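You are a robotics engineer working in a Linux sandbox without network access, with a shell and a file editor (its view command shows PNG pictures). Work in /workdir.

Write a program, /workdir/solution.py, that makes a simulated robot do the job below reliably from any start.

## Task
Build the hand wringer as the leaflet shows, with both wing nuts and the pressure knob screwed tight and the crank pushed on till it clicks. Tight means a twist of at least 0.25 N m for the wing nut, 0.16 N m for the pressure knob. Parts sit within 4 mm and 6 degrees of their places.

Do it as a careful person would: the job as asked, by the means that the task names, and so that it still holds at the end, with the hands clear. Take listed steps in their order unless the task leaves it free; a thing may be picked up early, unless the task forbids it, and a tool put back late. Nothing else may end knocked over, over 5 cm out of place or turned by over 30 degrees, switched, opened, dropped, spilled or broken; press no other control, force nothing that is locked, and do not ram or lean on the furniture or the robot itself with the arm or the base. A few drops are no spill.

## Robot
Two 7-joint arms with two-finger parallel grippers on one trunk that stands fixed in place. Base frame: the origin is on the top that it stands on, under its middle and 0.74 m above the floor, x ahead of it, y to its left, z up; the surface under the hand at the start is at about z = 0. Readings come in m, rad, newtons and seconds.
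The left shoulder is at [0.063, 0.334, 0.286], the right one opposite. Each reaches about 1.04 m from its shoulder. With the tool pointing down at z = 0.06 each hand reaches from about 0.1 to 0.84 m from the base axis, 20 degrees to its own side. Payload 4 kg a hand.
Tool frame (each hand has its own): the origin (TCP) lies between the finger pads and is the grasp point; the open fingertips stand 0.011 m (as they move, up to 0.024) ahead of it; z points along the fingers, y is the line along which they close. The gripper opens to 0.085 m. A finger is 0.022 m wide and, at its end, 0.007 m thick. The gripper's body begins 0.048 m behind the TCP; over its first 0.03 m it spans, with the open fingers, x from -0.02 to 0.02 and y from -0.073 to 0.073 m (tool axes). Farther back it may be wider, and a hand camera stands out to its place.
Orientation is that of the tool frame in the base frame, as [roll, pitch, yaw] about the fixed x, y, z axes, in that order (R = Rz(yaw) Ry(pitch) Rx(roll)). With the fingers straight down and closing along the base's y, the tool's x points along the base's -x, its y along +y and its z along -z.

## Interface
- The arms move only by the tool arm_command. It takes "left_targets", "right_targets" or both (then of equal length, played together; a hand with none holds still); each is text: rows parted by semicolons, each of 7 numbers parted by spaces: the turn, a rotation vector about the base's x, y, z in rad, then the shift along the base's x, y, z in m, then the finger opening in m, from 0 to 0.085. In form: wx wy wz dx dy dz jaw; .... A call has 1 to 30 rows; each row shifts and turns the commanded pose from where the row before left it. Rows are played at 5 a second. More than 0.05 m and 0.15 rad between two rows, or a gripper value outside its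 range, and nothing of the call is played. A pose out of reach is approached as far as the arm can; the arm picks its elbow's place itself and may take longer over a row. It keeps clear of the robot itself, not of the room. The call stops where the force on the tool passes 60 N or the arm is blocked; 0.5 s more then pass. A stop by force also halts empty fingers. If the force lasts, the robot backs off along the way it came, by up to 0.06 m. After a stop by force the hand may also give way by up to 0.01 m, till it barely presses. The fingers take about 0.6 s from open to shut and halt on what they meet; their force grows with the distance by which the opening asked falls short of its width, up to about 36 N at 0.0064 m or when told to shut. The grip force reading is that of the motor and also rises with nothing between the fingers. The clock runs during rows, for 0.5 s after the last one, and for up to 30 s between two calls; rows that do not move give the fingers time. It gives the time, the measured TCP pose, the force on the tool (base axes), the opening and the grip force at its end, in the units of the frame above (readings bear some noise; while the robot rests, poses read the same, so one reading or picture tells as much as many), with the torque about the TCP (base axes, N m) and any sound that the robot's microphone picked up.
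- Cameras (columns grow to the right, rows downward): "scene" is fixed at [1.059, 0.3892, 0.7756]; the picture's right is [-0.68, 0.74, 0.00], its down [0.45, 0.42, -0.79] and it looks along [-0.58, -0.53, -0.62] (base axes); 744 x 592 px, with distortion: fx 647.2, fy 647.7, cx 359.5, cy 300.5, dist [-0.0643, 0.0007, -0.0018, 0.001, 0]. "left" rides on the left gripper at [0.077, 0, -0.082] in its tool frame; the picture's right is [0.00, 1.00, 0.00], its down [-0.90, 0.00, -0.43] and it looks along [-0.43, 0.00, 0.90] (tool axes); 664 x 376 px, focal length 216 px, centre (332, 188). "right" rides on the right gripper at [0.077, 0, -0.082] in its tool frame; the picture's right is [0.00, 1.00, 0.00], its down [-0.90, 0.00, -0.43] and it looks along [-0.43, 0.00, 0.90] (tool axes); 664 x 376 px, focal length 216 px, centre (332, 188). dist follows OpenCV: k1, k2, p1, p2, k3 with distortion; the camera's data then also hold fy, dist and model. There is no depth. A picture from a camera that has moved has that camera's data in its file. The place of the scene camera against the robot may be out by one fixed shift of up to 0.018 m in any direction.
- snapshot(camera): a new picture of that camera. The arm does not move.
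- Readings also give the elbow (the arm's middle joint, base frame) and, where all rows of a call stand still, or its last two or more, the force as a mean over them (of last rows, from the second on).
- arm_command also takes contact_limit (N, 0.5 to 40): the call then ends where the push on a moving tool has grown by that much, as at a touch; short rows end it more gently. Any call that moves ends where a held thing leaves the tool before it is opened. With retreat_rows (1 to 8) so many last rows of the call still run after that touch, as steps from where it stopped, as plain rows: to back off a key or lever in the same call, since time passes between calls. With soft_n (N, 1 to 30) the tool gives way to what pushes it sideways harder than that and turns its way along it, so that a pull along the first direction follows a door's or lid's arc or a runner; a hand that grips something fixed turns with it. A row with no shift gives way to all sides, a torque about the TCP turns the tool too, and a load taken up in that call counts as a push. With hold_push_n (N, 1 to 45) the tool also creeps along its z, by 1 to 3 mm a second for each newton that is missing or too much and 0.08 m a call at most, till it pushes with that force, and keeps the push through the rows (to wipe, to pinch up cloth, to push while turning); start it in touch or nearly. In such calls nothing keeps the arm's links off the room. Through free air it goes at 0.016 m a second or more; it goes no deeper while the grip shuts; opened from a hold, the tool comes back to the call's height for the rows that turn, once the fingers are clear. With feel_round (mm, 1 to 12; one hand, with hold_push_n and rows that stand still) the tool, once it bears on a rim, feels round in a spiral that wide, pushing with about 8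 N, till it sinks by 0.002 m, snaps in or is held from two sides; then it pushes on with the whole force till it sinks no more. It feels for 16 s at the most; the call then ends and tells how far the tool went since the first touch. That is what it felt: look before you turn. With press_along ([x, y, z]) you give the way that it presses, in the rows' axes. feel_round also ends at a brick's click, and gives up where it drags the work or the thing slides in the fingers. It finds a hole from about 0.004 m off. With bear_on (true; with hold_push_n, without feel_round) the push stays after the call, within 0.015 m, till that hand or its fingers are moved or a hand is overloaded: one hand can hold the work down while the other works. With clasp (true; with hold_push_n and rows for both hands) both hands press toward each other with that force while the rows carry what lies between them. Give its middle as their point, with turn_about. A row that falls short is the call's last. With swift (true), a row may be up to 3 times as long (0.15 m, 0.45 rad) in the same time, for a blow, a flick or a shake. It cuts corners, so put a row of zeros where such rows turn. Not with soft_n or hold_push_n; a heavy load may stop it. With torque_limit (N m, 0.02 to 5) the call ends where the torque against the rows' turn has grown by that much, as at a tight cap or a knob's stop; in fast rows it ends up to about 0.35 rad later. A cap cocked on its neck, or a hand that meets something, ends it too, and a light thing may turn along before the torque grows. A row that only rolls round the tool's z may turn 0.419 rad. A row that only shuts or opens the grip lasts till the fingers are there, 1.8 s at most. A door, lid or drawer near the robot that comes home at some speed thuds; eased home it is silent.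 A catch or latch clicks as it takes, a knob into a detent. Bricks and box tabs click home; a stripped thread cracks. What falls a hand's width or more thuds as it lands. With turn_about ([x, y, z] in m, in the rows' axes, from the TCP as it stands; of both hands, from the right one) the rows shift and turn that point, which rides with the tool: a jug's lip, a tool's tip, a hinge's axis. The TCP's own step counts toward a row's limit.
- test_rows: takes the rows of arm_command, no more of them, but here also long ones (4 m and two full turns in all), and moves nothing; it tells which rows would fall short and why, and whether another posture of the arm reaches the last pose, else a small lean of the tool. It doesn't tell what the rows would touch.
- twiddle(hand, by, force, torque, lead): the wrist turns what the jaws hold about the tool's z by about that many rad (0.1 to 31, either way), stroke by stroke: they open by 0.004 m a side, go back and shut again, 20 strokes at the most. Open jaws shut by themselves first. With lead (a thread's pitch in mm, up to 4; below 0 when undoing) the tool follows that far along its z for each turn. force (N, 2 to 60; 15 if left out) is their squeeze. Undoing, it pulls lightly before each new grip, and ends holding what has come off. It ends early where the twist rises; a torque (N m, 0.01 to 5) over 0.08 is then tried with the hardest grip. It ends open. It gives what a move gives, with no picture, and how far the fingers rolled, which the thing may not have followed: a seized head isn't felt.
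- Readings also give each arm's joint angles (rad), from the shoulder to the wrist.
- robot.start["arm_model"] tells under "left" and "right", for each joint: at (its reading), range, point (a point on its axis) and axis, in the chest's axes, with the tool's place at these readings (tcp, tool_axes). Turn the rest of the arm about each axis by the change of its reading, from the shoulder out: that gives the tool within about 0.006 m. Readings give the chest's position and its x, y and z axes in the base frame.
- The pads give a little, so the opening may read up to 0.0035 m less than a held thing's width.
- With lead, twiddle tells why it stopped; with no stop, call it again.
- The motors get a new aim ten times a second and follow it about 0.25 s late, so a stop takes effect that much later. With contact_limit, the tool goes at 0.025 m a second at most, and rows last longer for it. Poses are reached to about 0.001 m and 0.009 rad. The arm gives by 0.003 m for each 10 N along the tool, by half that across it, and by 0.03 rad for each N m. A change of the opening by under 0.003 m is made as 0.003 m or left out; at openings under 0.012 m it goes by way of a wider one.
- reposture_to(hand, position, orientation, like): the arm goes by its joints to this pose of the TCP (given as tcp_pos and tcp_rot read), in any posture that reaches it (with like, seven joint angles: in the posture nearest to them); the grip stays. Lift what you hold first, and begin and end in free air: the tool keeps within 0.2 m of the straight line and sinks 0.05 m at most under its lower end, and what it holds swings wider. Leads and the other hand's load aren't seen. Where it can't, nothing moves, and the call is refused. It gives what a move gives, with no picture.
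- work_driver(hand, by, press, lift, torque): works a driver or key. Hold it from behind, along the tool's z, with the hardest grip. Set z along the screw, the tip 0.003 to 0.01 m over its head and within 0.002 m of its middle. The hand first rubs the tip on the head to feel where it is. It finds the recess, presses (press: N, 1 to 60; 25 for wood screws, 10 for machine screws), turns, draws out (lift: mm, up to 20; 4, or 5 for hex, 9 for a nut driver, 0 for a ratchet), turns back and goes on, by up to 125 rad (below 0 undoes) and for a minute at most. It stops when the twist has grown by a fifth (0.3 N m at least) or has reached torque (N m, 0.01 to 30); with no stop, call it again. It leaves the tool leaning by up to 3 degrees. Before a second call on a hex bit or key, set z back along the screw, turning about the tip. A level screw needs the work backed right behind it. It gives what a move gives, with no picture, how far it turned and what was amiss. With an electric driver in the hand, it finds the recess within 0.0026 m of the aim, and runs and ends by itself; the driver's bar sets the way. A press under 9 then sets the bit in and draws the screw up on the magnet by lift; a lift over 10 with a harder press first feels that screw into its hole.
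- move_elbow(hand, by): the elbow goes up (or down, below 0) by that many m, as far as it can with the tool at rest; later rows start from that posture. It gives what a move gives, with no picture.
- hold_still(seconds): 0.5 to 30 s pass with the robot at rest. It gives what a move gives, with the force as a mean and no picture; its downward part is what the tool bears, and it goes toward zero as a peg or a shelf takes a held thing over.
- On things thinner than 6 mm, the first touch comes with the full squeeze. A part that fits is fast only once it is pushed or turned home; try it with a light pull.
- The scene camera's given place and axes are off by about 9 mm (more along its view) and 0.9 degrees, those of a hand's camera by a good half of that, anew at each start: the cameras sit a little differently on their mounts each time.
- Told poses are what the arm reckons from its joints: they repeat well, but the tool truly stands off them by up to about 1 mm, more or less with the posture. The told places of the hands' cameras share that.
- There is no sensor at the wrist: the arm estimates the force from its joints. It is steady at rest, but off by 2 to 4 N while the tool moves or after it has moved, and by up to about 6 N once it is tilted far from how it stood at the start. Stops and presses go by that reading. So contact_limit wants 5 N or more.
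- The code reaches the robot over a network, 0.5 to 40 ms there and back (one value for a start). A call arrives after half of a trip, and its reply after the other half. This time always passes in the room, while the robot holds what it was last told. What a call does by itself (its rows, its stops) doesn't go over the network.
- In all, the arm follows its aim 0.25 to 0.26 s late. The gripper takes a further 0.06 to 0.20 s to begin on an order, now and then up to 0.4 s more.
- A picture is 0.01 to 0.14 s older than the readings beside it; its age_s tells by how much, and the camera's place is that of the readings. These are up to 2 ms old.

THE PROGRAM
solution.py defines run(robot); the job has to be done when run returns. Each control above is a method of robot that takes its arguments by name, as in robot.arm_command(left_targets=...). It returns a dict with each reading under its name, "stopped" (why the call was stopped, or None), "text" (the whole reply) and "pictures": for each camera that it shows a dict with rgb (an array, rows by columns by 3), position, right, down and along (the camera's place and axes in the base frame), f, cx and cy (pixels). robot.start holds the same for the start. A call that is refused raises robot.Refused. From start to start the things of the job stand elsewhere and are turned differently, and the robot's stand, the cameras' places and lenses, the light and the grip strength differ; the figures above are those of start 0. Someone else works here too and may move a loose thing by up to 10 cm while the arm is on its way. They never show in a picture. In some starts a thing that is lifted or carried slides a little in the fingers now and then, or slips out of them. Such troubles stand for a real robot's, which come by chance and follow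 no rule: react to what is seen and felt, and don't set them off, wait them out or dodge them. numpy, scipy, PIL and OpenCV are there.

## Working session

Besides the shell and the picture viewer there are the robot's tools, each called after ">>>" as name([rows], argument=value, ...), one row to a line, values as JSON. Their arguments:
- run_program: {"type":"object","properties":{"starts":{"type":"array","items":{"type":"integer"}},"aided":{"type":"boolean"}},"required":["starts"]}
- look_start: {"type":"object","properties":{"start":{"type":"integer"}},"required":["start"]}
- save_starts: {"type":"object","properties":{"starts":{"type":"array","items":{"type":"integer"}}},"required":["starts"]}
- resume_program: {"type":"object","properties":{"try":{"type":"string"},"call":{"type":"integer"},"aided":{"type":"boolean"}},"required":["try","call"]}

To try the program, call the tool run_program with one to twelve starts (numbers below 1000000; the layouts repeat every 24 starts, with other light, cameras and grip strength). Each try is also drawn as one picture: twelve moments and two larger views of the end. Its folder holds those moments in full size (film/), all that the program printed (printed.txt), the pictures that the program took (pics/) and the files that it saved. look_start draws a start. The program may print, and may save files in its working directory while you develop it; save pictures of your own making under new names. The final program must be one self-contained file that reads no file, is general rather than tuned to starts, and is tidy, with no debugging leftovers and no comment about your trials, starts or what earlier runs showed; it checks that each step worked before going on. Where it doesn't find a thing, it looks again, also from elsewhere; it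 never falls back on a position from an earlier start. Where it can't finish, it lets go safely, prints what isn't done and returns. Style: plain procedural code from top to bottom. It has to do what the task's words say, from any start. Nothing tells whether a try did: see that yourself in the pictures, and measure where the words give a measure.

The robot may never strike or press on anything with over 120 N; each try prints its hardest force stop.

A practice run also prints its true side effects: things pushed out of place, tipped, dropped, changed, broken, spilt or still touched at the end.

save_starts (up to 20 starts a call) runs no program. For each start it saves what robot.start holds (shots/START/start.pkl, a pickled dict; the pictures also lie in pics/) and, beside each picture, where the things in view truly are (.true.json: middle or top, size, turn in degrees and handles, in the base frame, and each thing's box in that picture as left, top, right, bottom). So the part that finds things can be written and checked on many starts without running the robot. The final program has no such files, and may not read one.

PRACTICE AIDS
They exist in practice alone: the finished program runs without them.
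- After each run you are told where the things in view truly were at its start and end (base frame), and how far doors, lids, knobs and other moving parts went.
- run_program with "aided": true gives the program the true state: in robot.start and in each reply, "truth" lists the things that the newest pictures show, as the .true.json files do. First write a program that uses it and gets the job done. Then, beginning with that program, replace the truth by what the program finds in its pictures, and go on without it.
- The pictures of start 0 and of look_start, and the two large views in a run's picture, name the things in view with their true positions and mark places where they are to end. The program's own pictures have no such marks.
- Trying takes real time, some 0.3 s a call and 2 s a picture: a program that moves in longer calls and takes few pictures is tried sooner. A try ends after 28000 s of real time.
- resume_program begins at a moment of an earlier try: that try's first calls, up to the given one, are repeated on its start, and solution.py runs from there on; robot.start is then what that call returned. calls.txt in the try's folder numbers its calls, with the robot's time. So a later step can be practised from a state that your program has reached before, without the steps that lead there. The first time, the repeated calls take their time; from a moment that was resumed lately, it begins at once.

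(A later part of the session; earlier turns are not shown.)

```bash
cd /workdir && ls && wc -l src/*.py solution.py && cat src/z_dev.py && cat build.sh
```

```text
build.sh
c0.py
dev.py
drops.py
e.py
e1.py
e2.py
e3.py
ed.py
errs.py
exp.sh
f1.pkl
f1.py
f2.pkl
f2.py
f3.pkl
f3.py
f4.pkl
f4.py
f5.py
fit0.py
geo.py
lefts.py
lib0.py
m_frame.py
m_parts.py
mont.py
old_head.py
pics
psim.sh
runs
seg.sh
shots
show.sh
sim.py
slips.py
solution.py
src
stack.py
start0
t1.py
t10.py
t11.py
t12.py
t13.py
t14.py
t15.py
t16.py
t17.py
t18.py
t19.py
t2.py
t20.py
t21.py
t22.py
t23.py
t24.py
t25.py
t26.py
t27.py
t28.py
t29.py
t3.py
t30.py
t31.py
t32.py
t33.py
t34.py
t35.py
t36.py
t37.py
t38.py
t4.py
t5.py
t6.py
t7.py
t8.py
t9.py
tr.py
v
x0.py
x1.py
zoom.py
   306 src/a_head.py
   300 src/b_motion.py
   365 src/c_sight.py
   281 src/d_survey.py
   142 src/d_tumble.py
   352 src/e_plan.py
   523 src/f_hands.py
    38 src/y_run.py
    63 src/z_dev.py
  2370 solution.py
  4740 total


import pickle, time, os  # DEV
np.set_printoptions(precision=3, suppress=True, linewidth=220)  # DEV
LOG = []  # DEV
RESUME = None  # DEV
def log(*a):  # DEV
    if not LOG: LOG.append(open("log.txt", "w"))  # DEV
    LOG[0].write(" ".join(str(x) for x in a) + "\n"); LOG[0].flush()  # DEV
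def keep_picture(hand, shot, picture):  # DEV
    n = STATE["count"] = STATE.get("count", -1) + 1  # DEV
    picture["number"] = n  # DEV
    state = {"things": [dict(t) for t in STATE["things"]], "mount": STATE[hand]["mount"], "arms": {h: STATE[h] for h in HANDS}}  # DEV
    reading = {k: v for k, v in STATE["reading"].items() if k not in ("pictures", "text", "truth", "arm_model")}  # DEV
    shot = dict(shot); shot["rgb"] = cv2.imencode(".png", shot["rgb"])[1]  # DEV
    pickle.dump({"hand": hand, "shot": shot, "reading": reading, "state": state, "truth": STATE.get("truth")}, open("P%03d.pkl" % n, "wb"))  # DEV
    log("picture", n, hand, "cam-aim", (picture["tool"][:3, 3] - STATE[hand]["aim"][:3, 3]) / MM, "cam-tcp", (picture["tool"][:3, 3] - tool(hand)[:3, 3]) / MM)  # DEV
def keep_fit(pictures, thing, T):  # DEV
    shape, ims = SHAPES[thing["kind"]], []  # DEV
    for p in pictures:  # DEV
        C = camera(p); im = (255 * (p["rgb"][:, :, ::-1] / 255.) ** 0.75).astype(np.uint8)  # DEV
        U = pixels(p, apply(inv(C) @ T, shape["points"])); lo = np.maximum(U.min(0) - 25, 0).astype(int); hi = np.minimum(U.max(0) + 25, (664, 376)).astype(int)  # DEV
        if np.any(hi - lo < 5): continue  # DEV
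        s = int(np.clip(450 / (hi - lo).max(), 1, 5)); im = cv2.resize(im[lo[1]:hi[1], lo[0]:hi[0]], None, fx=s, fy=s, interpolation=cv2.INTER_CUBIC)  # DEV
        for a in pixels(p, apply(inv(C) @ T, shape["at"][visible_edges(p, shape, T, C, p["hands"] + models(near_things(thing, T)))])):  # DEV
            cv2.circle(im, tuple((((a - lo + .5) * s - .5) * 16).astype(int)), 10, (255, 0, 255), -1, cv2.LINE_AA, 4)  # DEV
        ims.append(im)  # DEV
    if ims: cv2.imwrite("F%03d.png" % STATE["count"], np.hstack([np.pad(i, ((0, max(len(j) for j in ims) - len(i)), (0, 4), (0, 0))) for i in ims]))  # DEV
    for t in STATE.get("truth") or []:  # DEV
        if t["name"].endswith(thing["kind"]) and np.linalg.norm(t["centre"] - apply(T, shape["middle"])) < 0.03:  # DEV
            log("  TRUTH", STATE["count"], "est-true", (apply(T, shape["middle"]) - t["centre"]) / MM, "yaw %.1f" % heading_of(T[:3, 0]), t.get("yaw"), "tilt", t.get("tilt"), "true in frame", apply(inv(all_of("frame")[0]["at"]), t["centre"]) / MM)  # DEV
def checkpoint(step):  # DEV
    STATE["step"] = step; log("CHECKPOINT", step, "calls", STATE.get("calls"), "clock", STATE["reading"]["clock"], "cpu %.0f" % time.process_time())  # DEV
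    pickle.dump({k: v for k, v in STATE.items() if k not in ("robot", "reading")}, open("S%02d.pkl" % step, "wb"))  # DEV
def resume(robot):  # DEV
    if RESUME: STATE.update(pickle.loads(RESUME))  # DEV
    return bool(RESUME)  # DEV
def dev_step(step, undone):  # DEV
    number = STEPS.index(step)  # DEV
    if number >= max(STATE.get("step", 0), FIRST):  # DEV
        checkpoint(number); dev_plan_drop(number); STATE["began"] = STATE["reading"]["clock"]  # DEV
        try: fit(*step)  # DEV
        except RuntimeError as trouble:  # DEV
            log("FATAL", trouble)  # DEV
            if number in (1, 2, 3, 4, 8) or number < 9 and not DROPS: raise  # DEV
            print("FATAL", trouble); [put_aside(h) for h in HANDS]; return True  # DEV
    undone.remove(step)  # DEV
    return True  # DEV
FIRST = 0  # DEV
DROPS = False  # DEV
def dev_plan_drop(number):  # DEV
    if not DROPS: return  # DEV
    seed = STATE.setdefault("seed", int(STATE["robot"].start["pictures"]["scene"]["rgb"].sum()) if "scene" in STATE["robot"].start["pictures"] else 0)  # DEV
    first = (0, 0, 5, 7, 9)[seed % 5]; rng = np.random.default_rng([seed, number])  # DEV
    STATE["drop"] = [rng.uniform(1.5, 13), None] if first <= number < first + 8 and rng.random() < 0.55 else None  # DEV
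def dev_drop(hand):  # DEV
    d = STATE.get("drop")  # DEV
    if not d: return  # DEV
    d[1] = d[1] or STATE["reading"]["clock"]  # DEV
    if STATE["reading"]["clock"] - d[1] > d[0]:  # DEV
        STATE["drop"] = None; held = STATE[hand]["held"]  # DEV
        log("DROP", held["thing"]["kind"], "%.1f" % (STATE["reading"]["clock"] - d[1]), middle_of(held["thing"]), "in frame", apply(inv(all_of("frame")[0]["at"]), middle_of(held["thing"])))  # DEV
        for w in (min(0.085, held["width"] + 0.006), STATE[hand]["jaw"]): order("arm_command", **{hand + "_targets": "; ".join(["0 0 0 0 0 0 %.4f" % w] * 4)})  # DEV
#!/bin/bash
# build.sh [final | path/to/Sxx.pkl]
cd /workdir
if [ "$1" = final ]; then cat src/[a-y]_*.py | grep -v '# DEV$' | sed 's/# FINAL //' > solution.py; else cat src/*.py > solution.py; fi
if [ -f "$1" ]; then python3 -c "
import pickle;b=open('$1','rb').read();print('call',pickle.loads(b)['calls']);open('solution.py','a').write('RESUME = %r\n'%b)"; fi
python3 -c "import ast;ast.parse(open('solution.py').read())" && wc -l solution.py
```

```bash
cd /workdir && cat src/f_hands.py src/y_run.py
```

```text
# ---------------------------------------------------------------- measuring at the wringer

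def near_things(thing, T, reach=0.2):
    return [other for other in loose_things([thing])
            if np.linalg.norm(middle_of(other) - T[:3, 3]) < reach + SHAPES[other["kind"]]["radius"]]


def loose_parts(thing, T, reach):
    """The parts that lie about within reach of a thing at T, the nearest first."""
    parts = [other for other in near_things(thing, T, reach)
             if other["kind"] in SEATS and not any(other.get(state) for state in ("fitted", "place", "waiting"))]
    return sorted(parts, key=lambda other: clearance(SHAPES[thing["kind"]], T, *models([other])[0], reach))


def watch(hand, thing, T):
    """Takes a picture of a part at T from the side, with the hand that doesn't hold it."""
    shape, holder = SHAPES[thing["kind"]], other_hand(hand)
    middle, points = apply(T, shape["middle"]), apply(T, shape["at"][::len(shape["at"]) // 40])
    blockers = models(near_things(thing, T, 0.05)) + [(hand_model(STATE[holder]["jaw"]), tool(holder))]
    first_ray = unit(middle - (tool(holder) @ CAMERA)[:3, 3])
    options = []
    for heading, slant, far in itertools.product(range(0, 360, 30), (40, 55, 70), (0.17, 0.22, 0.3)):
        V = view_pose(middle, far + 0.3 * shape["radius"], heading, slant)
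        eye = (V @ CAMERA)[:3, 3]
        ray = unit(middle - eye)
        q, strain = postures(hand, V)
        if len(q):
            shown = ~np.any([hidden(other, apply(inv(B), points), apply(inv(B), eye)) for other, B in blockers], 0)
            broadside = 1 - 0.8 * abs(ray @ T[:3, 1]) * (shape["radius"] > 0.06)
            options.append((shown.mean() ** 2 * (0.3 + np.linalg.norm(np.cross(ray, first_ray))) * broadside / far
                            / (1 + 0.1 * strain.min() + distance(V, STATE[hand]["aim"]) ** 0.3), V))
    return look_from(hand, [V for _, V in sorted(options, key=lambda option: -option[0])])


def register(picture, things, hiding):
    """Corrects the pose from which a picture was taken, so that it agrees with these things in it."""
    told, lens = picture["tool"], CAMERA @ STATE[picture["hand"]]["mount"]
    hiding = picture["hands"] + hiding

    def scene(x):
        return [(picture, SHAPES[thing["kind"]], thing["at"], told @ nudge(x) @ lens, hiding) for thing in things]

    offsets, share, sigma = fit_edges(scene, [0.0015] * 3 + [0.003] * 3, (5, 3, 2, 1.5))
    log("  registered", picture["hand"], offsets[:3] / MM, offsets[3:] * 1000, "%.2f" % share, sigma[:3] / MM)  # DEV
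    return {**picture, "tool": told @ nudge(offsets)}


def measure(thing, T, pictures, pivot, spread, strays):
    """Fits a part that is at T to within the spread, or has strayed by one of these offsets, both taken about the
    pivot; gives its pose and the share of its edges that were found."""
    shape = SHAPES[thing["kind"]]
    around = models(near_things(thing, T))
    views = [(picture, camera(picture), picture["hands"] + around) for picture in pictures]

    def moved(offsets):
        return pivot @ nudge(offsets) @ inv(pivot) @ T

    poses = [T] + [moved(offsets) for offsets in strays]
    starts = [0]
    for i in scan_edges(shape, poses, views).argsort()[::-1][:60]:
        if len(starts) < 5 and all(np.abs(apply(poses[i] - poses[k], shape["points"])).max() > 0.0025 for k in starts[1:]):
            starts.append(i)
    found = []
    for number, i in enumerate(starts):
        start = np.array(strays[i - 1]) if i else np.zeros(6)
        offsets, share, sigma = fit_edges(lambda x: [(p, shape, moved(start + x), C, hiding) for p, C, hiding in views],
                                          np.array(spread) * (2 if number else 1), (3, 2, 2, 1.5))
        log("    fit", (offsets + start)[:3] / MM, np.degrees((offsets + start)[3:]), "%.2f" % share, sigma[:3] / MM)  # DEV
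        found.append((share - (number > 0) * (0.05 if len(pictures) > 1 else 0.12), moved(start + offsets), share))
    return max(found, key=lambda one: one[0])[1:]


def sight(hand, thing, T, place):
    """Pictures of a part at about T by this hand and by the other, brought into line with what it is to go on."""
    pictures = watch(other_hand(hand), thing, T)
    pictures = [take_picture(hand)] + pictures
    hiding = models(near_things(thing, T)) + [(SHAPES[thing["kind"]], T)]
    return pictures[0]["tool"], [register(p, place["on"], hiding) if place["on"] else p for p in pictures]


def fit_held(hand, pictures):
    """Measures how the part sits in the fingers; the first picture is this hand's own."""
    held, true = STATE[hand]["held"], pictures[0]["tool"]
    thing = held["thing"]
    radius = SHAPES[thing["kind"]]["radius"]
    slides = [(x, 0, z, 0, tip, 0) for x in np.arange(-8, 8.1) * 0.0012 for z in np.arange(-4, 8.1) * 0.0012
              for tip in np.arange(-8, 8.1) * min(0.07, 0.002 / radius)]
    T, share = measure(thing, true @ inv(held["at"]), pictures, true @ shift(z=fingertip(held["width"]) - 0.007),
                       (0.0006, 0.0002, 0.0006, 0.003, 0.004, 0.005 if radius > 0.06 else 0.015), slides)
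    log("  held", thing["kind"], "slid", (inv(true @ inv(held["at"])) @ T)[:3, 3] / MM, "%.1f" % angle(true @ inv(held["at"]), T), "%.2f" % share)  # DEV
    keep_fit(pictures, thing, T)  # DEV
    held["at"], thing["at"] = inv(T) @ true, T


# ---------------------------------------------------------------- taking and setting down

def nearest_likeness(kind, T, wanted):
    return min((T @ likeness for likeness in likenesses(kind)), key=lambda other: angle(other, wanted))


def close_on(hand, thing, T, grip):
    """Shuts the fingers on a part at T; tells whether they hold it, and opens them again if they don't."""
    rough = grip["use"] == "rough"
    width = set_jaw(hand, 0 if rough else grip["width"] - (0.008 if thing["kind"] == "drip pan" else 0.018))
    log("  gripped", thing["kind"], "%.1f of %.1f" % (width / MM, grip["width"] / MM), reading(hand, "gripper_force"))  # DEV
    if (0.006 if rough else max(grip["width"] - 0.0045, grip["width"] / 2)) < width < grip["width"] + 0.002:
        STATE[hand]["held"] = {**grip, "thing": thing, "at": inv(T) @ STATE[hand]["aim"], "taken": STATE[hand]["aim"],
                               "width": width if rough else grip["width"]}
    else:
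        set_jaw(hand, grip["opening"])
    return bool(STATE[hand]["held"])


def still_there(thing, pictures):
    """Finds a part again in new pictures, in its seat if it was put in one, else on the top near where it was."""
    if thing.get("place"):
        T, share = measure(thing, thing["at"], pictures, pose(middle_of(thing)), [0.0015] * 3 + [0.02] * 3, [])
        log("  still", (T - thing["at"])[:3, 3] / MM, "%.2f" % share)  # DEV
        if share > 0.4:
            thing["at"] = T
            return True
    thing["lost"] = not refind(thing, pictures, 0.12, 0.85)
    return not thing["lost"]


def reach_down(hand, thing, end, grip):
    """Brings the open fingers round a part; for a thin one they feel for what it lies on."""
    tips, points = lowest(hand_model(grip["width"]), end), apply(thing["at"], SHAPES[thing["kind"]]["points"])[:, 2]
    glide(hand, end @ shift(z=-0.035))
    if np.ptp(points) > 0.005 or tips < points.min() - 0.0005:
        return glide(hand, shift(z=max(0, 0.0008 - tips)) @ end, 0.01, contact_limit=14)
    glide(hand, end @ shift(z=0.005), 0.003, contact_limit=10)
    return tool(hand)[2, 3] < end[2, 3] + 0.002


def pick_up(thing, stance):
    """Looks at a part once more and lifts it; tells whether the hand has it."""
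    hand, grip, kind = stance["hand"], stance["grip"], thing["kind"]
    park(other_hand(hand))
    end = stance["at"] @ grip["at"]
    heading = heading_of(-end[:3, 0])
    pictures = look_down(hand, middle_of(thing), 0.17 + 0.6 * SHAPES[kind]["radius"],
                         (heading + 90, heading - 90, heading, heading + 180))
    set_jaw(hand, grip["opening"])
    go(hand, end @ shift(z=-0.06), stance["joints"])
    pictures.append(take_picture(hand))
    if not still_there(thing, pictures):
        return False
    keep_fit(pictures, thing, thing["at"])  # DEV
    T = nearest_likeness(kind, thing["at"], stance["at"])
    if distance(T, stance["at"]) > 0.008 or angle(T, stance["at"]) > 12:
        return False
    if reach_down(hand, thing, T @ grip["at"], grip) and close_on(hand, thing, T, grip):
        care = {"contact_limit": 25} if thing.pop("place", None) else {}
        if glide(hand, pose(stance["place"]["rise"] * stance["place"]["way"]) @ STATE[hand]["aim"], 0.015, **care) or not care:
            return True
        glide(hand, STATE[hand]["held"]["taken"], 0.015, contact_limit=14)
        STATE[hand]["held"], thing["lost"] = None, True
        set_jaw(hand, grip["opening"])
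    shun(stance)
    glide(hand, STATE[hand]["aim"] @ shift(z=-0.06))
    for other in loose_parts(thing, thing["at"], 0.2):
        before = dict(other)
        if refind(other, pictures, 0.12, 0.85) and np.linalg.norm(middle_of(before) - middle_of(other)) < 0.02:
            other.update(before)
    return False


def let_go(hand):
    """Opens the fingers and draws them back."""
    arm = STATE[hand]
    held, arm["held"] = arm["held"], None
    if held:
        set_jaw(hand, held["opening"])
    glide(hand, arm["aim"] @ shift(z=-0.06), 0.015)


def line_up(stance):
    """Brings the held part before its place and corrects its pose there; gives the tool's pose at the place."""
    hand, place = stance["hand"], stance["place"]
    thing, out = STATE[hand]["held"]["thing"], pose(place["rise"] * place["way"])
    end = stance["at"] @ STATE[hand]["held"]["at"]
    go(hand, out @ end, stance["joints"])
    for _ in range(4 * bool(place["on"])):
        told, pictures = sight(hand, thing, thing["at"], place)
        fit_held(hand, pictures)
        before, end = end, stance["at"] @ inv(thing["at"]) @ told
        glide(hand, out @ end)
        log("  corrected", (end - before)[:3, 3] / MM, "%.2f" % angle(end, before))  # DEV
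        if distance(end, before) < 0.003 and angle(end, before) < 2:
            break
    return end


def lower_in(stance, aim, slack):
    """Lowers the held part to within slack of its place, aiming so far short; gives the tool's pose at the place."""
    hand, way = stance["hand"], stance["place"]["way"]
    held = STATE[hand]["held"]
    across = np.array([np.cross(stance["at"][:3, 0], way), stance["at"][:3, 0]])
    for aside in ((0, 0), (0, 0), (1.4, 0), (-1.4, 0), (0, 1.4), (0, -1.4)):
        end = pose(aside @ across * MM) @ line_up(stance)
        # The fingertips reach the top bar sooner than a washer does.
        sooner = max(0, stance["at"][2, 3] - lowest(hand_model(held["width"]), end) - aim) * (held["thing"]["kind"] == "washer")
        stop = pose((aim + sooner) * way) @ end
        glide(hand, pose(stance["place"]["rise"] * way) @ end)
        glide(hand, stop, 0.01, contact_limit=12)
        if (tool(hand) - end)[:3, 3] @ way > slack + sooner and reading(hand, "wrist_force") @ way < 6:
            glide(hand, stop, 0.005, contact_limit=14)
        left = (tool(hand) - end)[:3, 3] @ way  # DEV
        log("  left", "%.1f" % (left / MM), "slack", slack + sooner)  # DEV
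        if (tool(hand) - end)[:3, 3] @ way < slack + sooner:
            return end
        glide(hand, pose(stance["place"]["rise"] * way) @ end, 0.012)
    raise RuntimeError(f"the {held['thing']['kind']} didn't go into its place")


def set_down(stance):
    """Puts the held part in its seat and lets it go."""
    thing = STATE[stance["hand"]]["held"]["thing"]
    lower_in(stance, stance["short"] or -0.002, stance["short"] + 0.003)
    let_go(stance["hand"])
    thing["at"] = stance["at"]


def lay_down(hand):
    """Lowers the held part until it touches the top, and lets it go."""
    arm = STATE[hand]
    thing = arm["held"]["thing"]
    height = min(lowest(shape, arm["aim"] @ offset) for shape, offset in hand_and_load(hand))
    glide(hand, shift(z=-height - 0.003) @ arm["aim"], 0.008, contact_limit=10)
    let_go(hand)
    thing["at"] = shift(z=-lowest(SHAPES[thing["kind"]], thing["at"])) @ thing["at"]


def hand_over(giving, taking):
    """Passes the held part to the other hand."""
    giver, taker, grip = giving["hand"], taking["hand"], taking["grip"]
    thing = STATE[giver]["held"]["thing"]
    go(giver, giving["at"] @ STATE[giver]["held"]["at"], giving["joints"])
    set_jaw(taker, grip["opening"])
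    go(taker, taking["at"] @ grip["at"] @ shift(z=-0.075), taking["joints"])
    pictures = [take_picture(giver), take_picture(taker)]
    fit_held(giver, pictures)
    T = nearest_likeness(thing["kind"], thing["at"], taking["at"])
    end = T @ grip["at"]
    glide(taker, end @ shift(z=-0.05))
    if not (glide(taker, end, 0.01, contact_limit=14) and close_on(taker, thing, T, grip)):
        glide(taker, end @ shift(z=-0.075))
        raise RuntimeError(f"the {thing['kind']} couldn't be handed over")
    let_go(giver)
    park(giver)


def wrist_turn(hand):
    return STATE[hand]["signs"][6] * reading(hand, "joint angles")[6]


def twist(hand):
    """The torque that works against tightening."""
    return -reading(hand, "ft_torque") @ tool(hand)[:3, 2]


def wind(hand, zero, tight):
    """Turns what the fingers hold until the wrist stands at a quarter turn; tells whether the twist reached tight."""
    for _ in range(12):
        rest = np.pi / 2 - wrist_turn(hand)
        if rest < 0.15:
            break
        if STATE["reading"]["stopped"] or twist(hand) - zero > 0.6 * tight:
            roll(hand, 0.08, step=0.05)
        else:
            roll(hand, rest, 0.0005 * rest, 0.125, torque_limit=0.42)
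        log("NOTE wind", "q7 %.2f twist %.2f w %.1f z %.1f" % (wrist_turn(hand), twist(hand) - zero, reading(hand, "grip_width") / MM, tool(hand)[2, 3] / MM), reading(hand, "wrist_force"))  # DEV
        if twist(hand) - zero > tight:
            return True
    return False


def grip_anew(hand, T, width):
    """Shuts the fingers at the place of T and along its z; tells whether they hold something this wide."""
    arm = STATE[hand]
    if not arm["jaw"]:
        set_jaw(hand, 0.048)
    for _ in range(3):
        arm["aim"] = tool(hand)
        goal = pose(T[:3, 3], (turn_onto(arm["aim"][:3, 2], T[:3, 2]) @ arm["aim"])[:3, :3])
        if glide(hand, goal, 0.004) and distance(tool(hand), goal) < 0.002:
            break
    return -0.0045 < set_jaw(hand, 0) - width < 0.005


def screw_in(stance):
    """Sets the held nut or knob on its thread and turns it, half a turn at a time, until it is tight."""
    hand, grip = stance["hand"], stance["grip"]
    arm = STATE[hand]
    thing = arm["held"]["thing"]
    lead_in, tight = THREADS[thing["kind"]]
    joints = np.r_[stance["joints"][:6], -1.9 * arm["signs"][6]]
    spun = turn(Z, np.degrees((stance["joints"] - joints)[6] * arm["signs"][6]))
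    end = lower_in({**stance, "at": stance["at"] @ spun, "joints": joints}, 0.0, lead_in)
    home, arm["held"] = end @ inv(arm["held"]["at"]) @ grip["at"], None
    height, zeros = (tool(hand) - end)[2, 3], [0.0]
    park(other_hand(hand))
    for _ in range(30):
        thing["fast"] = wind(hand, np.mean(zeros), tight)
        if thing["fast"]:
            break
        set_jaw(hand, 0.048)
        roll(hand, -np.pi)
        zeros.append(twist(hand))
        height = max(height - 0.0006, 0.002)
        if not any(grip_anew(hand, shift(z=height - lower) @ home, grip["width"]) for lower in (0, 0.002)):
            break
    thing["at"] = pose(stance["at"][:3, 3], (tool(hand) @ turn(Z, -28) @ inv(grip["at"]))[:3, :3])
    set_jaw(hand, 0.048)
    let_go(hand)


def push_on(stance):
    """Pushes the held crank onto its shaft until it clicks."""
    hand, way = stance["hand"], stance["place"]["way"]
    arm = STATE[hand]
    thing = arm["held"]["thing"]
    STATE["clicked"] = False
    end = lower_in(stance, -0.002, 0.008)
    for _ in range(25):
        if STATE["clicked"] or np.linalg.norm(reading(hand, "wrist_force")) > 54:
            break
        glide(hand, pose(-0.0012 * way) @ arm["aim"])
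        log("NOTE push", (tool(hand) - end)[:3, 3] / MM, reading(hand, "wrist_force"))  # DEV
    for _ in range(5):
        push = reading(hand, "wrist_force") @ way
        if push > 6:
            glide(hand, pose(0.00012 * push * way) @ arm["aim"])
    arm["aim"] = tool(hand)
    if not STATE["clicked"]:
        glide(hand, pose(stance["place"]["rise"] * way) @ end, 0.005)
        raise RuntimeError("the crank didn't click")
    let_go(hand)
    thing.update(at=stance["at"], fast=True)


def crank_way(hand, crank, raised_by, play):
    """The poses through which fingers that have this much play round the crank's handle turn it back by so many degrees."""
    axes, sign = pose(axes=all_of("frame")[0]["at"][:3, :3]), np.sign(raised_by)

    for share, lean, yaw in itertools.product((0.5, 0.35), (15, 0, 30, 45, -15), (-90, 90)):
        grasp = turn(X, -lean) @ turn(Z, yaw) @ DOWN @ shift(z=-0.015)
        way = [pose(apply(crank["at"] @ turn(Y, -done), (0, 0.052, -0.055))) @ axes @ turn(Y, share * (raised_by - done))
               @ shift(x=lead * sign) @ grasp
               for done, lead in zip(raised_by * np.array([0, 1, 2, 3, 4, 5, 6, 6]) / 6, [0] + [play] * 6 + [0])]
        way = [way[0] @ shift(z=-0.06), *way, way[-1] @ shift(z=-0.06)]
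        joints = [posture(hand, T) for T in way]
        if all(q is not None and link_room(hand, q) > 0 and np.abs(q - joints[0]).max() < 1.5
               and is_clear(hand_model(0.033), T, 0.004, loose_things([crank])) for q, T in zip(joints, way)):
            yield way


def hang_down(crank):
    """Turns the fitted crank by its handle until it is seen to hang straight down."""
    frame, hand = all_of("frame")[0], min(HANDS, key=lambda hand: distance(tool(hand), crank["at"]))
    for attempt in range(6):
        pictures = sight(hand, crank, crank["at"], place_at(crank["at"], on=[frame]))[1]
        T, share = measure(crank, crank["at"], pictures, crank["at"], [0.001] * 3 + [0.01, 0.04, 0.01],
                           [(0, 0, 0, 0, swung, 0) for swung in np.arange(-2, 2, 0.03)])
        keep_fit(pictures, crank, T); log("NOTE share", share)  # DEV
        if share > 0.35:
            crank["at"] = T
        raised_by = np.degrees(rotvec(inv(frame["at"]) @ crank["at"])[1])
        log("NOTE crank raised by %.1f" % raised_by)  # DEV
        if abs(raised_by) < 3 + 0.5 * attempt:
            return
        for hand, way in ((hand, way) for hand in HANDS for way in crank_way(hand, crank, raised_by, 0.007 + 0.001 * attempt)):
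            park(other_hand(hand))
            set_jaw(hand, 0.033)
            if travel(hand, way[0], posture(hand, way[0])):
                break
        else:
            break
        if all(glide(hand, T, 0.01, contact_limit=25) for T in way[1:-1]):
            crank["at"] = crank["at"] @ turn(Y, -raised_by)
        glide(hand, STATE[hand]["aim"] @ shift(z=-0.06), 0.015)
    raise RuntimeError("the crank is on, but doesn't hang straight down")


def seated(hand, thing, place):
    """Looks whether a part that was let go sits at its place."""
    wanted = thing["at"]
    pictures = sight(hand, thing, wanted, place)[1]
    strays = [(*up * place["way"], *lean * axis) for up in np.arange(0, place["rise"], 0.0012)
              for axis in wanted[:3, :2].T for lean in np.arange(-4, 5) * 0.002 / SHAPES[thing["kind"]]["radius"]]
    T, share = measure(thing, wanted, pictures, pose(middle_of(thing)), [0.001] * 3 + [0.012] * 3, strays)
    keep_fit(pictures, thing, T)  # DEV
    log("  seated", thing["kind"], (inv(wanted) @ T)[:3, 3] / MM, "%.1f" % angle(T, wanted), "%.2f" % share)  # DEV
    if share < 0.3:
        return thing.get("fast") or not search(thing, 1)
    rise = max(place["rise"] - (T - wanted)[:3, 3] @ place["way"], 0.02)
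    thing.update(at=T, place=place_at(T, rise, place["way"]))
    return share < 0.5 or (distance(T, wanted) < 0.004 and angle(T, wanted) < 7)


def look_round(hand, middle, far):
    """Takes pictures of a place from four sides."""
    front = heading_of(all_of("frame")[0]["at"][:3, 0])
    return [picture for heading in front + np.arange(0, 360, 90) for picture in look_from(
        hand, [view_pose(middle, far + more, heading + aside, slant)
               for slant in (45, 30) for more in (0, 0.07) for aside in (0, 25, -25)])]


def search(thing, rounds=3):
    """Seeks a part, ever farther from where it was; tells whether it was found."""
    middle, pictures = middle_of(thing) * (1, 1, 0), []
    first, second = sorted(HANDS, key=lambda hand: np.linalg.norm(STATE[hand]["shoulder"] - middle) + 0.2 * (hand == "left"))
    for hand, aside, far, reach in ((first, 0.07, 0.27, 0.17), (first, 0.17, 0.36, 0.35), (second, 0.2, 0.4, 0.6))[:rounds]:
        park(other_hand(hand))
        set_jaw(hand, 0.085)
        for heading in range(0, 360, 180 if aside < 0.1 else 90):
            pictures += look_down(hand, middle + apply(turn(Z, heading), aside * X), far, (heading, heading + 90, heading - 90))
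        if refind(thing, pictures, reach, 0.95):
            return True
        pictures += look_round(hand, middle + 0.04 * Z, far) if aside != 0.17 else []
        if locate(thing, pictures, reach):
            closer = look_round(hand, middle_of(thing), 0.16 + 0.5 * SHAPES[thing["kind"]]["radius"])
            closer += best_views(pictures, thing["kind"], thing["at"], loose_things([thing]), 2)
            if locate(thing, closer, 0.04):
                keep_fit(closer, thing, thing["at"])  # DEV
                return True
            thing.update(at=pose(middle + 0.1 * Z), lost=True)
    return False


def knob_socket():
    """Looks where the rack is now; gives the place in it where the knob stands upright."""
    rack = all_of("rack")[0]
    hand = min(HANDS, key=lambda hand: np.linalg.norm(STATE[hand]["shoulder"] - middle_of(rack)) + 0.2 * (hand == "left"))
    park(other_hand(hand))
    headings = heading_of(rack["at"][:3, 0]) + np.array([0, 180, 30, -150])
    refind(rack, look_down(hand, middle_of(rack), 0.2, headings) + look_down(hand, middle_of(rack), 0.24, headings + 90), 0.05, 0.88)
    return place_at(rack["at"] @ shift(0, 0.0581, 0.0105), 0.032, short=0.002, on=[rack])


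def lies_at(thing, place):
    """Whether a part that only has to be laid in its place lies there."""
    edges = SHAPES[thing["kind"]]["at"]
    aside = abs(apply(inv(place["at"]), thing["at"][:3, 3])[1]) * (thing["kind"] == "upper roller")
    return (place["use"] == "" and thing["kind"] != "crank" and aside < 0.0017
            and cdist(apply(thing["at"], edges[::3]), apply(place["at"], edges)).min(1).max() < 0.004)


def put_aside(hand):
    """Lays what the hand holds on a free piece of the top, the way it lay before, or else under the upright hand."""
    held = STATE[hand]["held"]
    if held:
        thing = held["thing"]
        lying = (held["taken"] if held["taken"][2, 2] < -0.45 else DOWN) @ inv(held["at"])
        for T in free_places(thing, [lying]):
            end = shift(z=max(0, -lowest(hand_model(held["width"]), T @ held["at"]))) @ T @ held["at"]
            if posture(hand, end) is not None and way_clear(hand, [end], 0.005, -0.001) and travel(hand, shift(z=0.06) @ end, give=0.015):
                lay_down(hand)
                thing["lost"] = True
                return
        raise RuntimeError(f"no place was found to lay the {thing['kind']} down")


def make_room(thing, goal):
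    """Moves away a loose part that keeps the fingers from a part or from its goal."""
    kind = thing["kind"]
    for place in [goal] * bool(goal) + [place_of(thing)]:
        near = loose_parts(thing, place["at"], 0.3)
        count = next((count for count in range(len(near) + 1) if stances(kind, place, loose_things([thing, *near[:count]]))), 0)
        if count:
            thing["waiting"] = True
            bring(near[count - 1], None)
            thing["waiting"] = False
            return
    if thing.get("baffling"):
        raise RuntimeError(f"no grip was found that moves the {kind}")
    thing.update(baffling=True, lost=True)


def carry(thing, stages, goal):
    """Makes one move of a part; tells whether that has brought it to its goal."""
    log("PLAN", thing["kind"], [(s["hand"], round(float(s["cost"]), 1), float(s["short"])) for s in stages], stages[0]["grip"]["use"], stages[0]["grip"]["at"][:3, 2], stages[0]["grip"]["at"][:3, 3] / MM, "" if stages[-1]["place"] is goal else stages[-1]["at"][:3, 3])  # DEV
    if not pick_up(thing, stages[0]):
        return False
    if len(stages) == 4:
        hand_over(*stages[1:3])
    last = stages[-1]
    if last["place"] is not goal:
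        line_up(last)
        lay_down(last["hand"])
        return goal is None
    (screw_in if goal["use"] == "screw" else push_on if thing["kind"] == "crank" else set_down)(last)
    return seated(last["hand"], thing, goal) or thing.get("fast")


def bring(thing, goal):
    """Moves a part to its goal, or out of the way if it has none, trying again where something goes amiss."""
    thing["bound for"] = [goal["at"]] if goal else []
    for _ in range(14):
        if thing.get("lost") and not search(thing):
            raise RuntimeError(f"the {thing['kind']} wasn't found again")
        if goal and lies_at(thing, goal):
            return
        if STATE["reading"]["clock"] - STATE["began"] > 1200: raise RuntimeError("too slow")  # DEV
        target = knob_socket() if goal and thing["kind"] == "pressure knob" and thing["at"][2, 2] < 0.9 else goal
        stages = plan_move(thing, target)
        if not stages:
            make_room(thing, target)
            continue
        try:
            if carry(thing, stages, target) and target is goal:
                return
        except RuntimeError as trouble:
            print(f"Trying again: {trouble}.")
            log("TROUBLE", trouble)  # DEV
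            for stance in stages:
                shun(stance)
            for hand in HANDS:
                put_aside(hand)
    raise RuntimeError(f"the {thing['kind']} couldn't be brought to its place")


def fit(kind, side):
    """Does one step of the leaflet."""
    thing = next(thing for thing in all_of(kind) if not thing.get("fitted"))
    bring(thing, goal_of(kind, side))
    thing["fitted"] = True
    if not thing.get("fast", True):
        raise RuntimeError(f"the {kind} didn't become tight")
    if kind == "crank":
        hang_down(thing)


def run(robot):
    STATE.clear()
    STATE.update(robot=robot, reading=robot.start, things=[{"kind": "mast", "at": np.eye(4)}], mishaps=[], floor=0.265)
    for hand in HANDS:
        if RESUME: break  # DEV
        set_up_arm(hand)
    undone = list(STEPS)
    try:
        if not resume(robot): map_the_top()  # DEV
        # FINAL map_the_top()
        for step in STEPS:
            if dev_step(step, undone): continue  # DEV
            fit(*step)
            undone.remove(step)
    except (RuntimeError, robot.Refused) as trouble:
        print(f"Stopped: {trouble}. Not done: {', '.join(kind for kind, _ in undone)}.")
    for hand in HANDS:
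        try:
            put_aside(hand)
            park(hand)
        except (RuntimeError, robot.Refused) as trouble:
            print(f"The {hand} hand isn't clear: {trouble}.")
    if not undone:
        print("The wringer is built.")
    checkpoint(16)  # DEV
```

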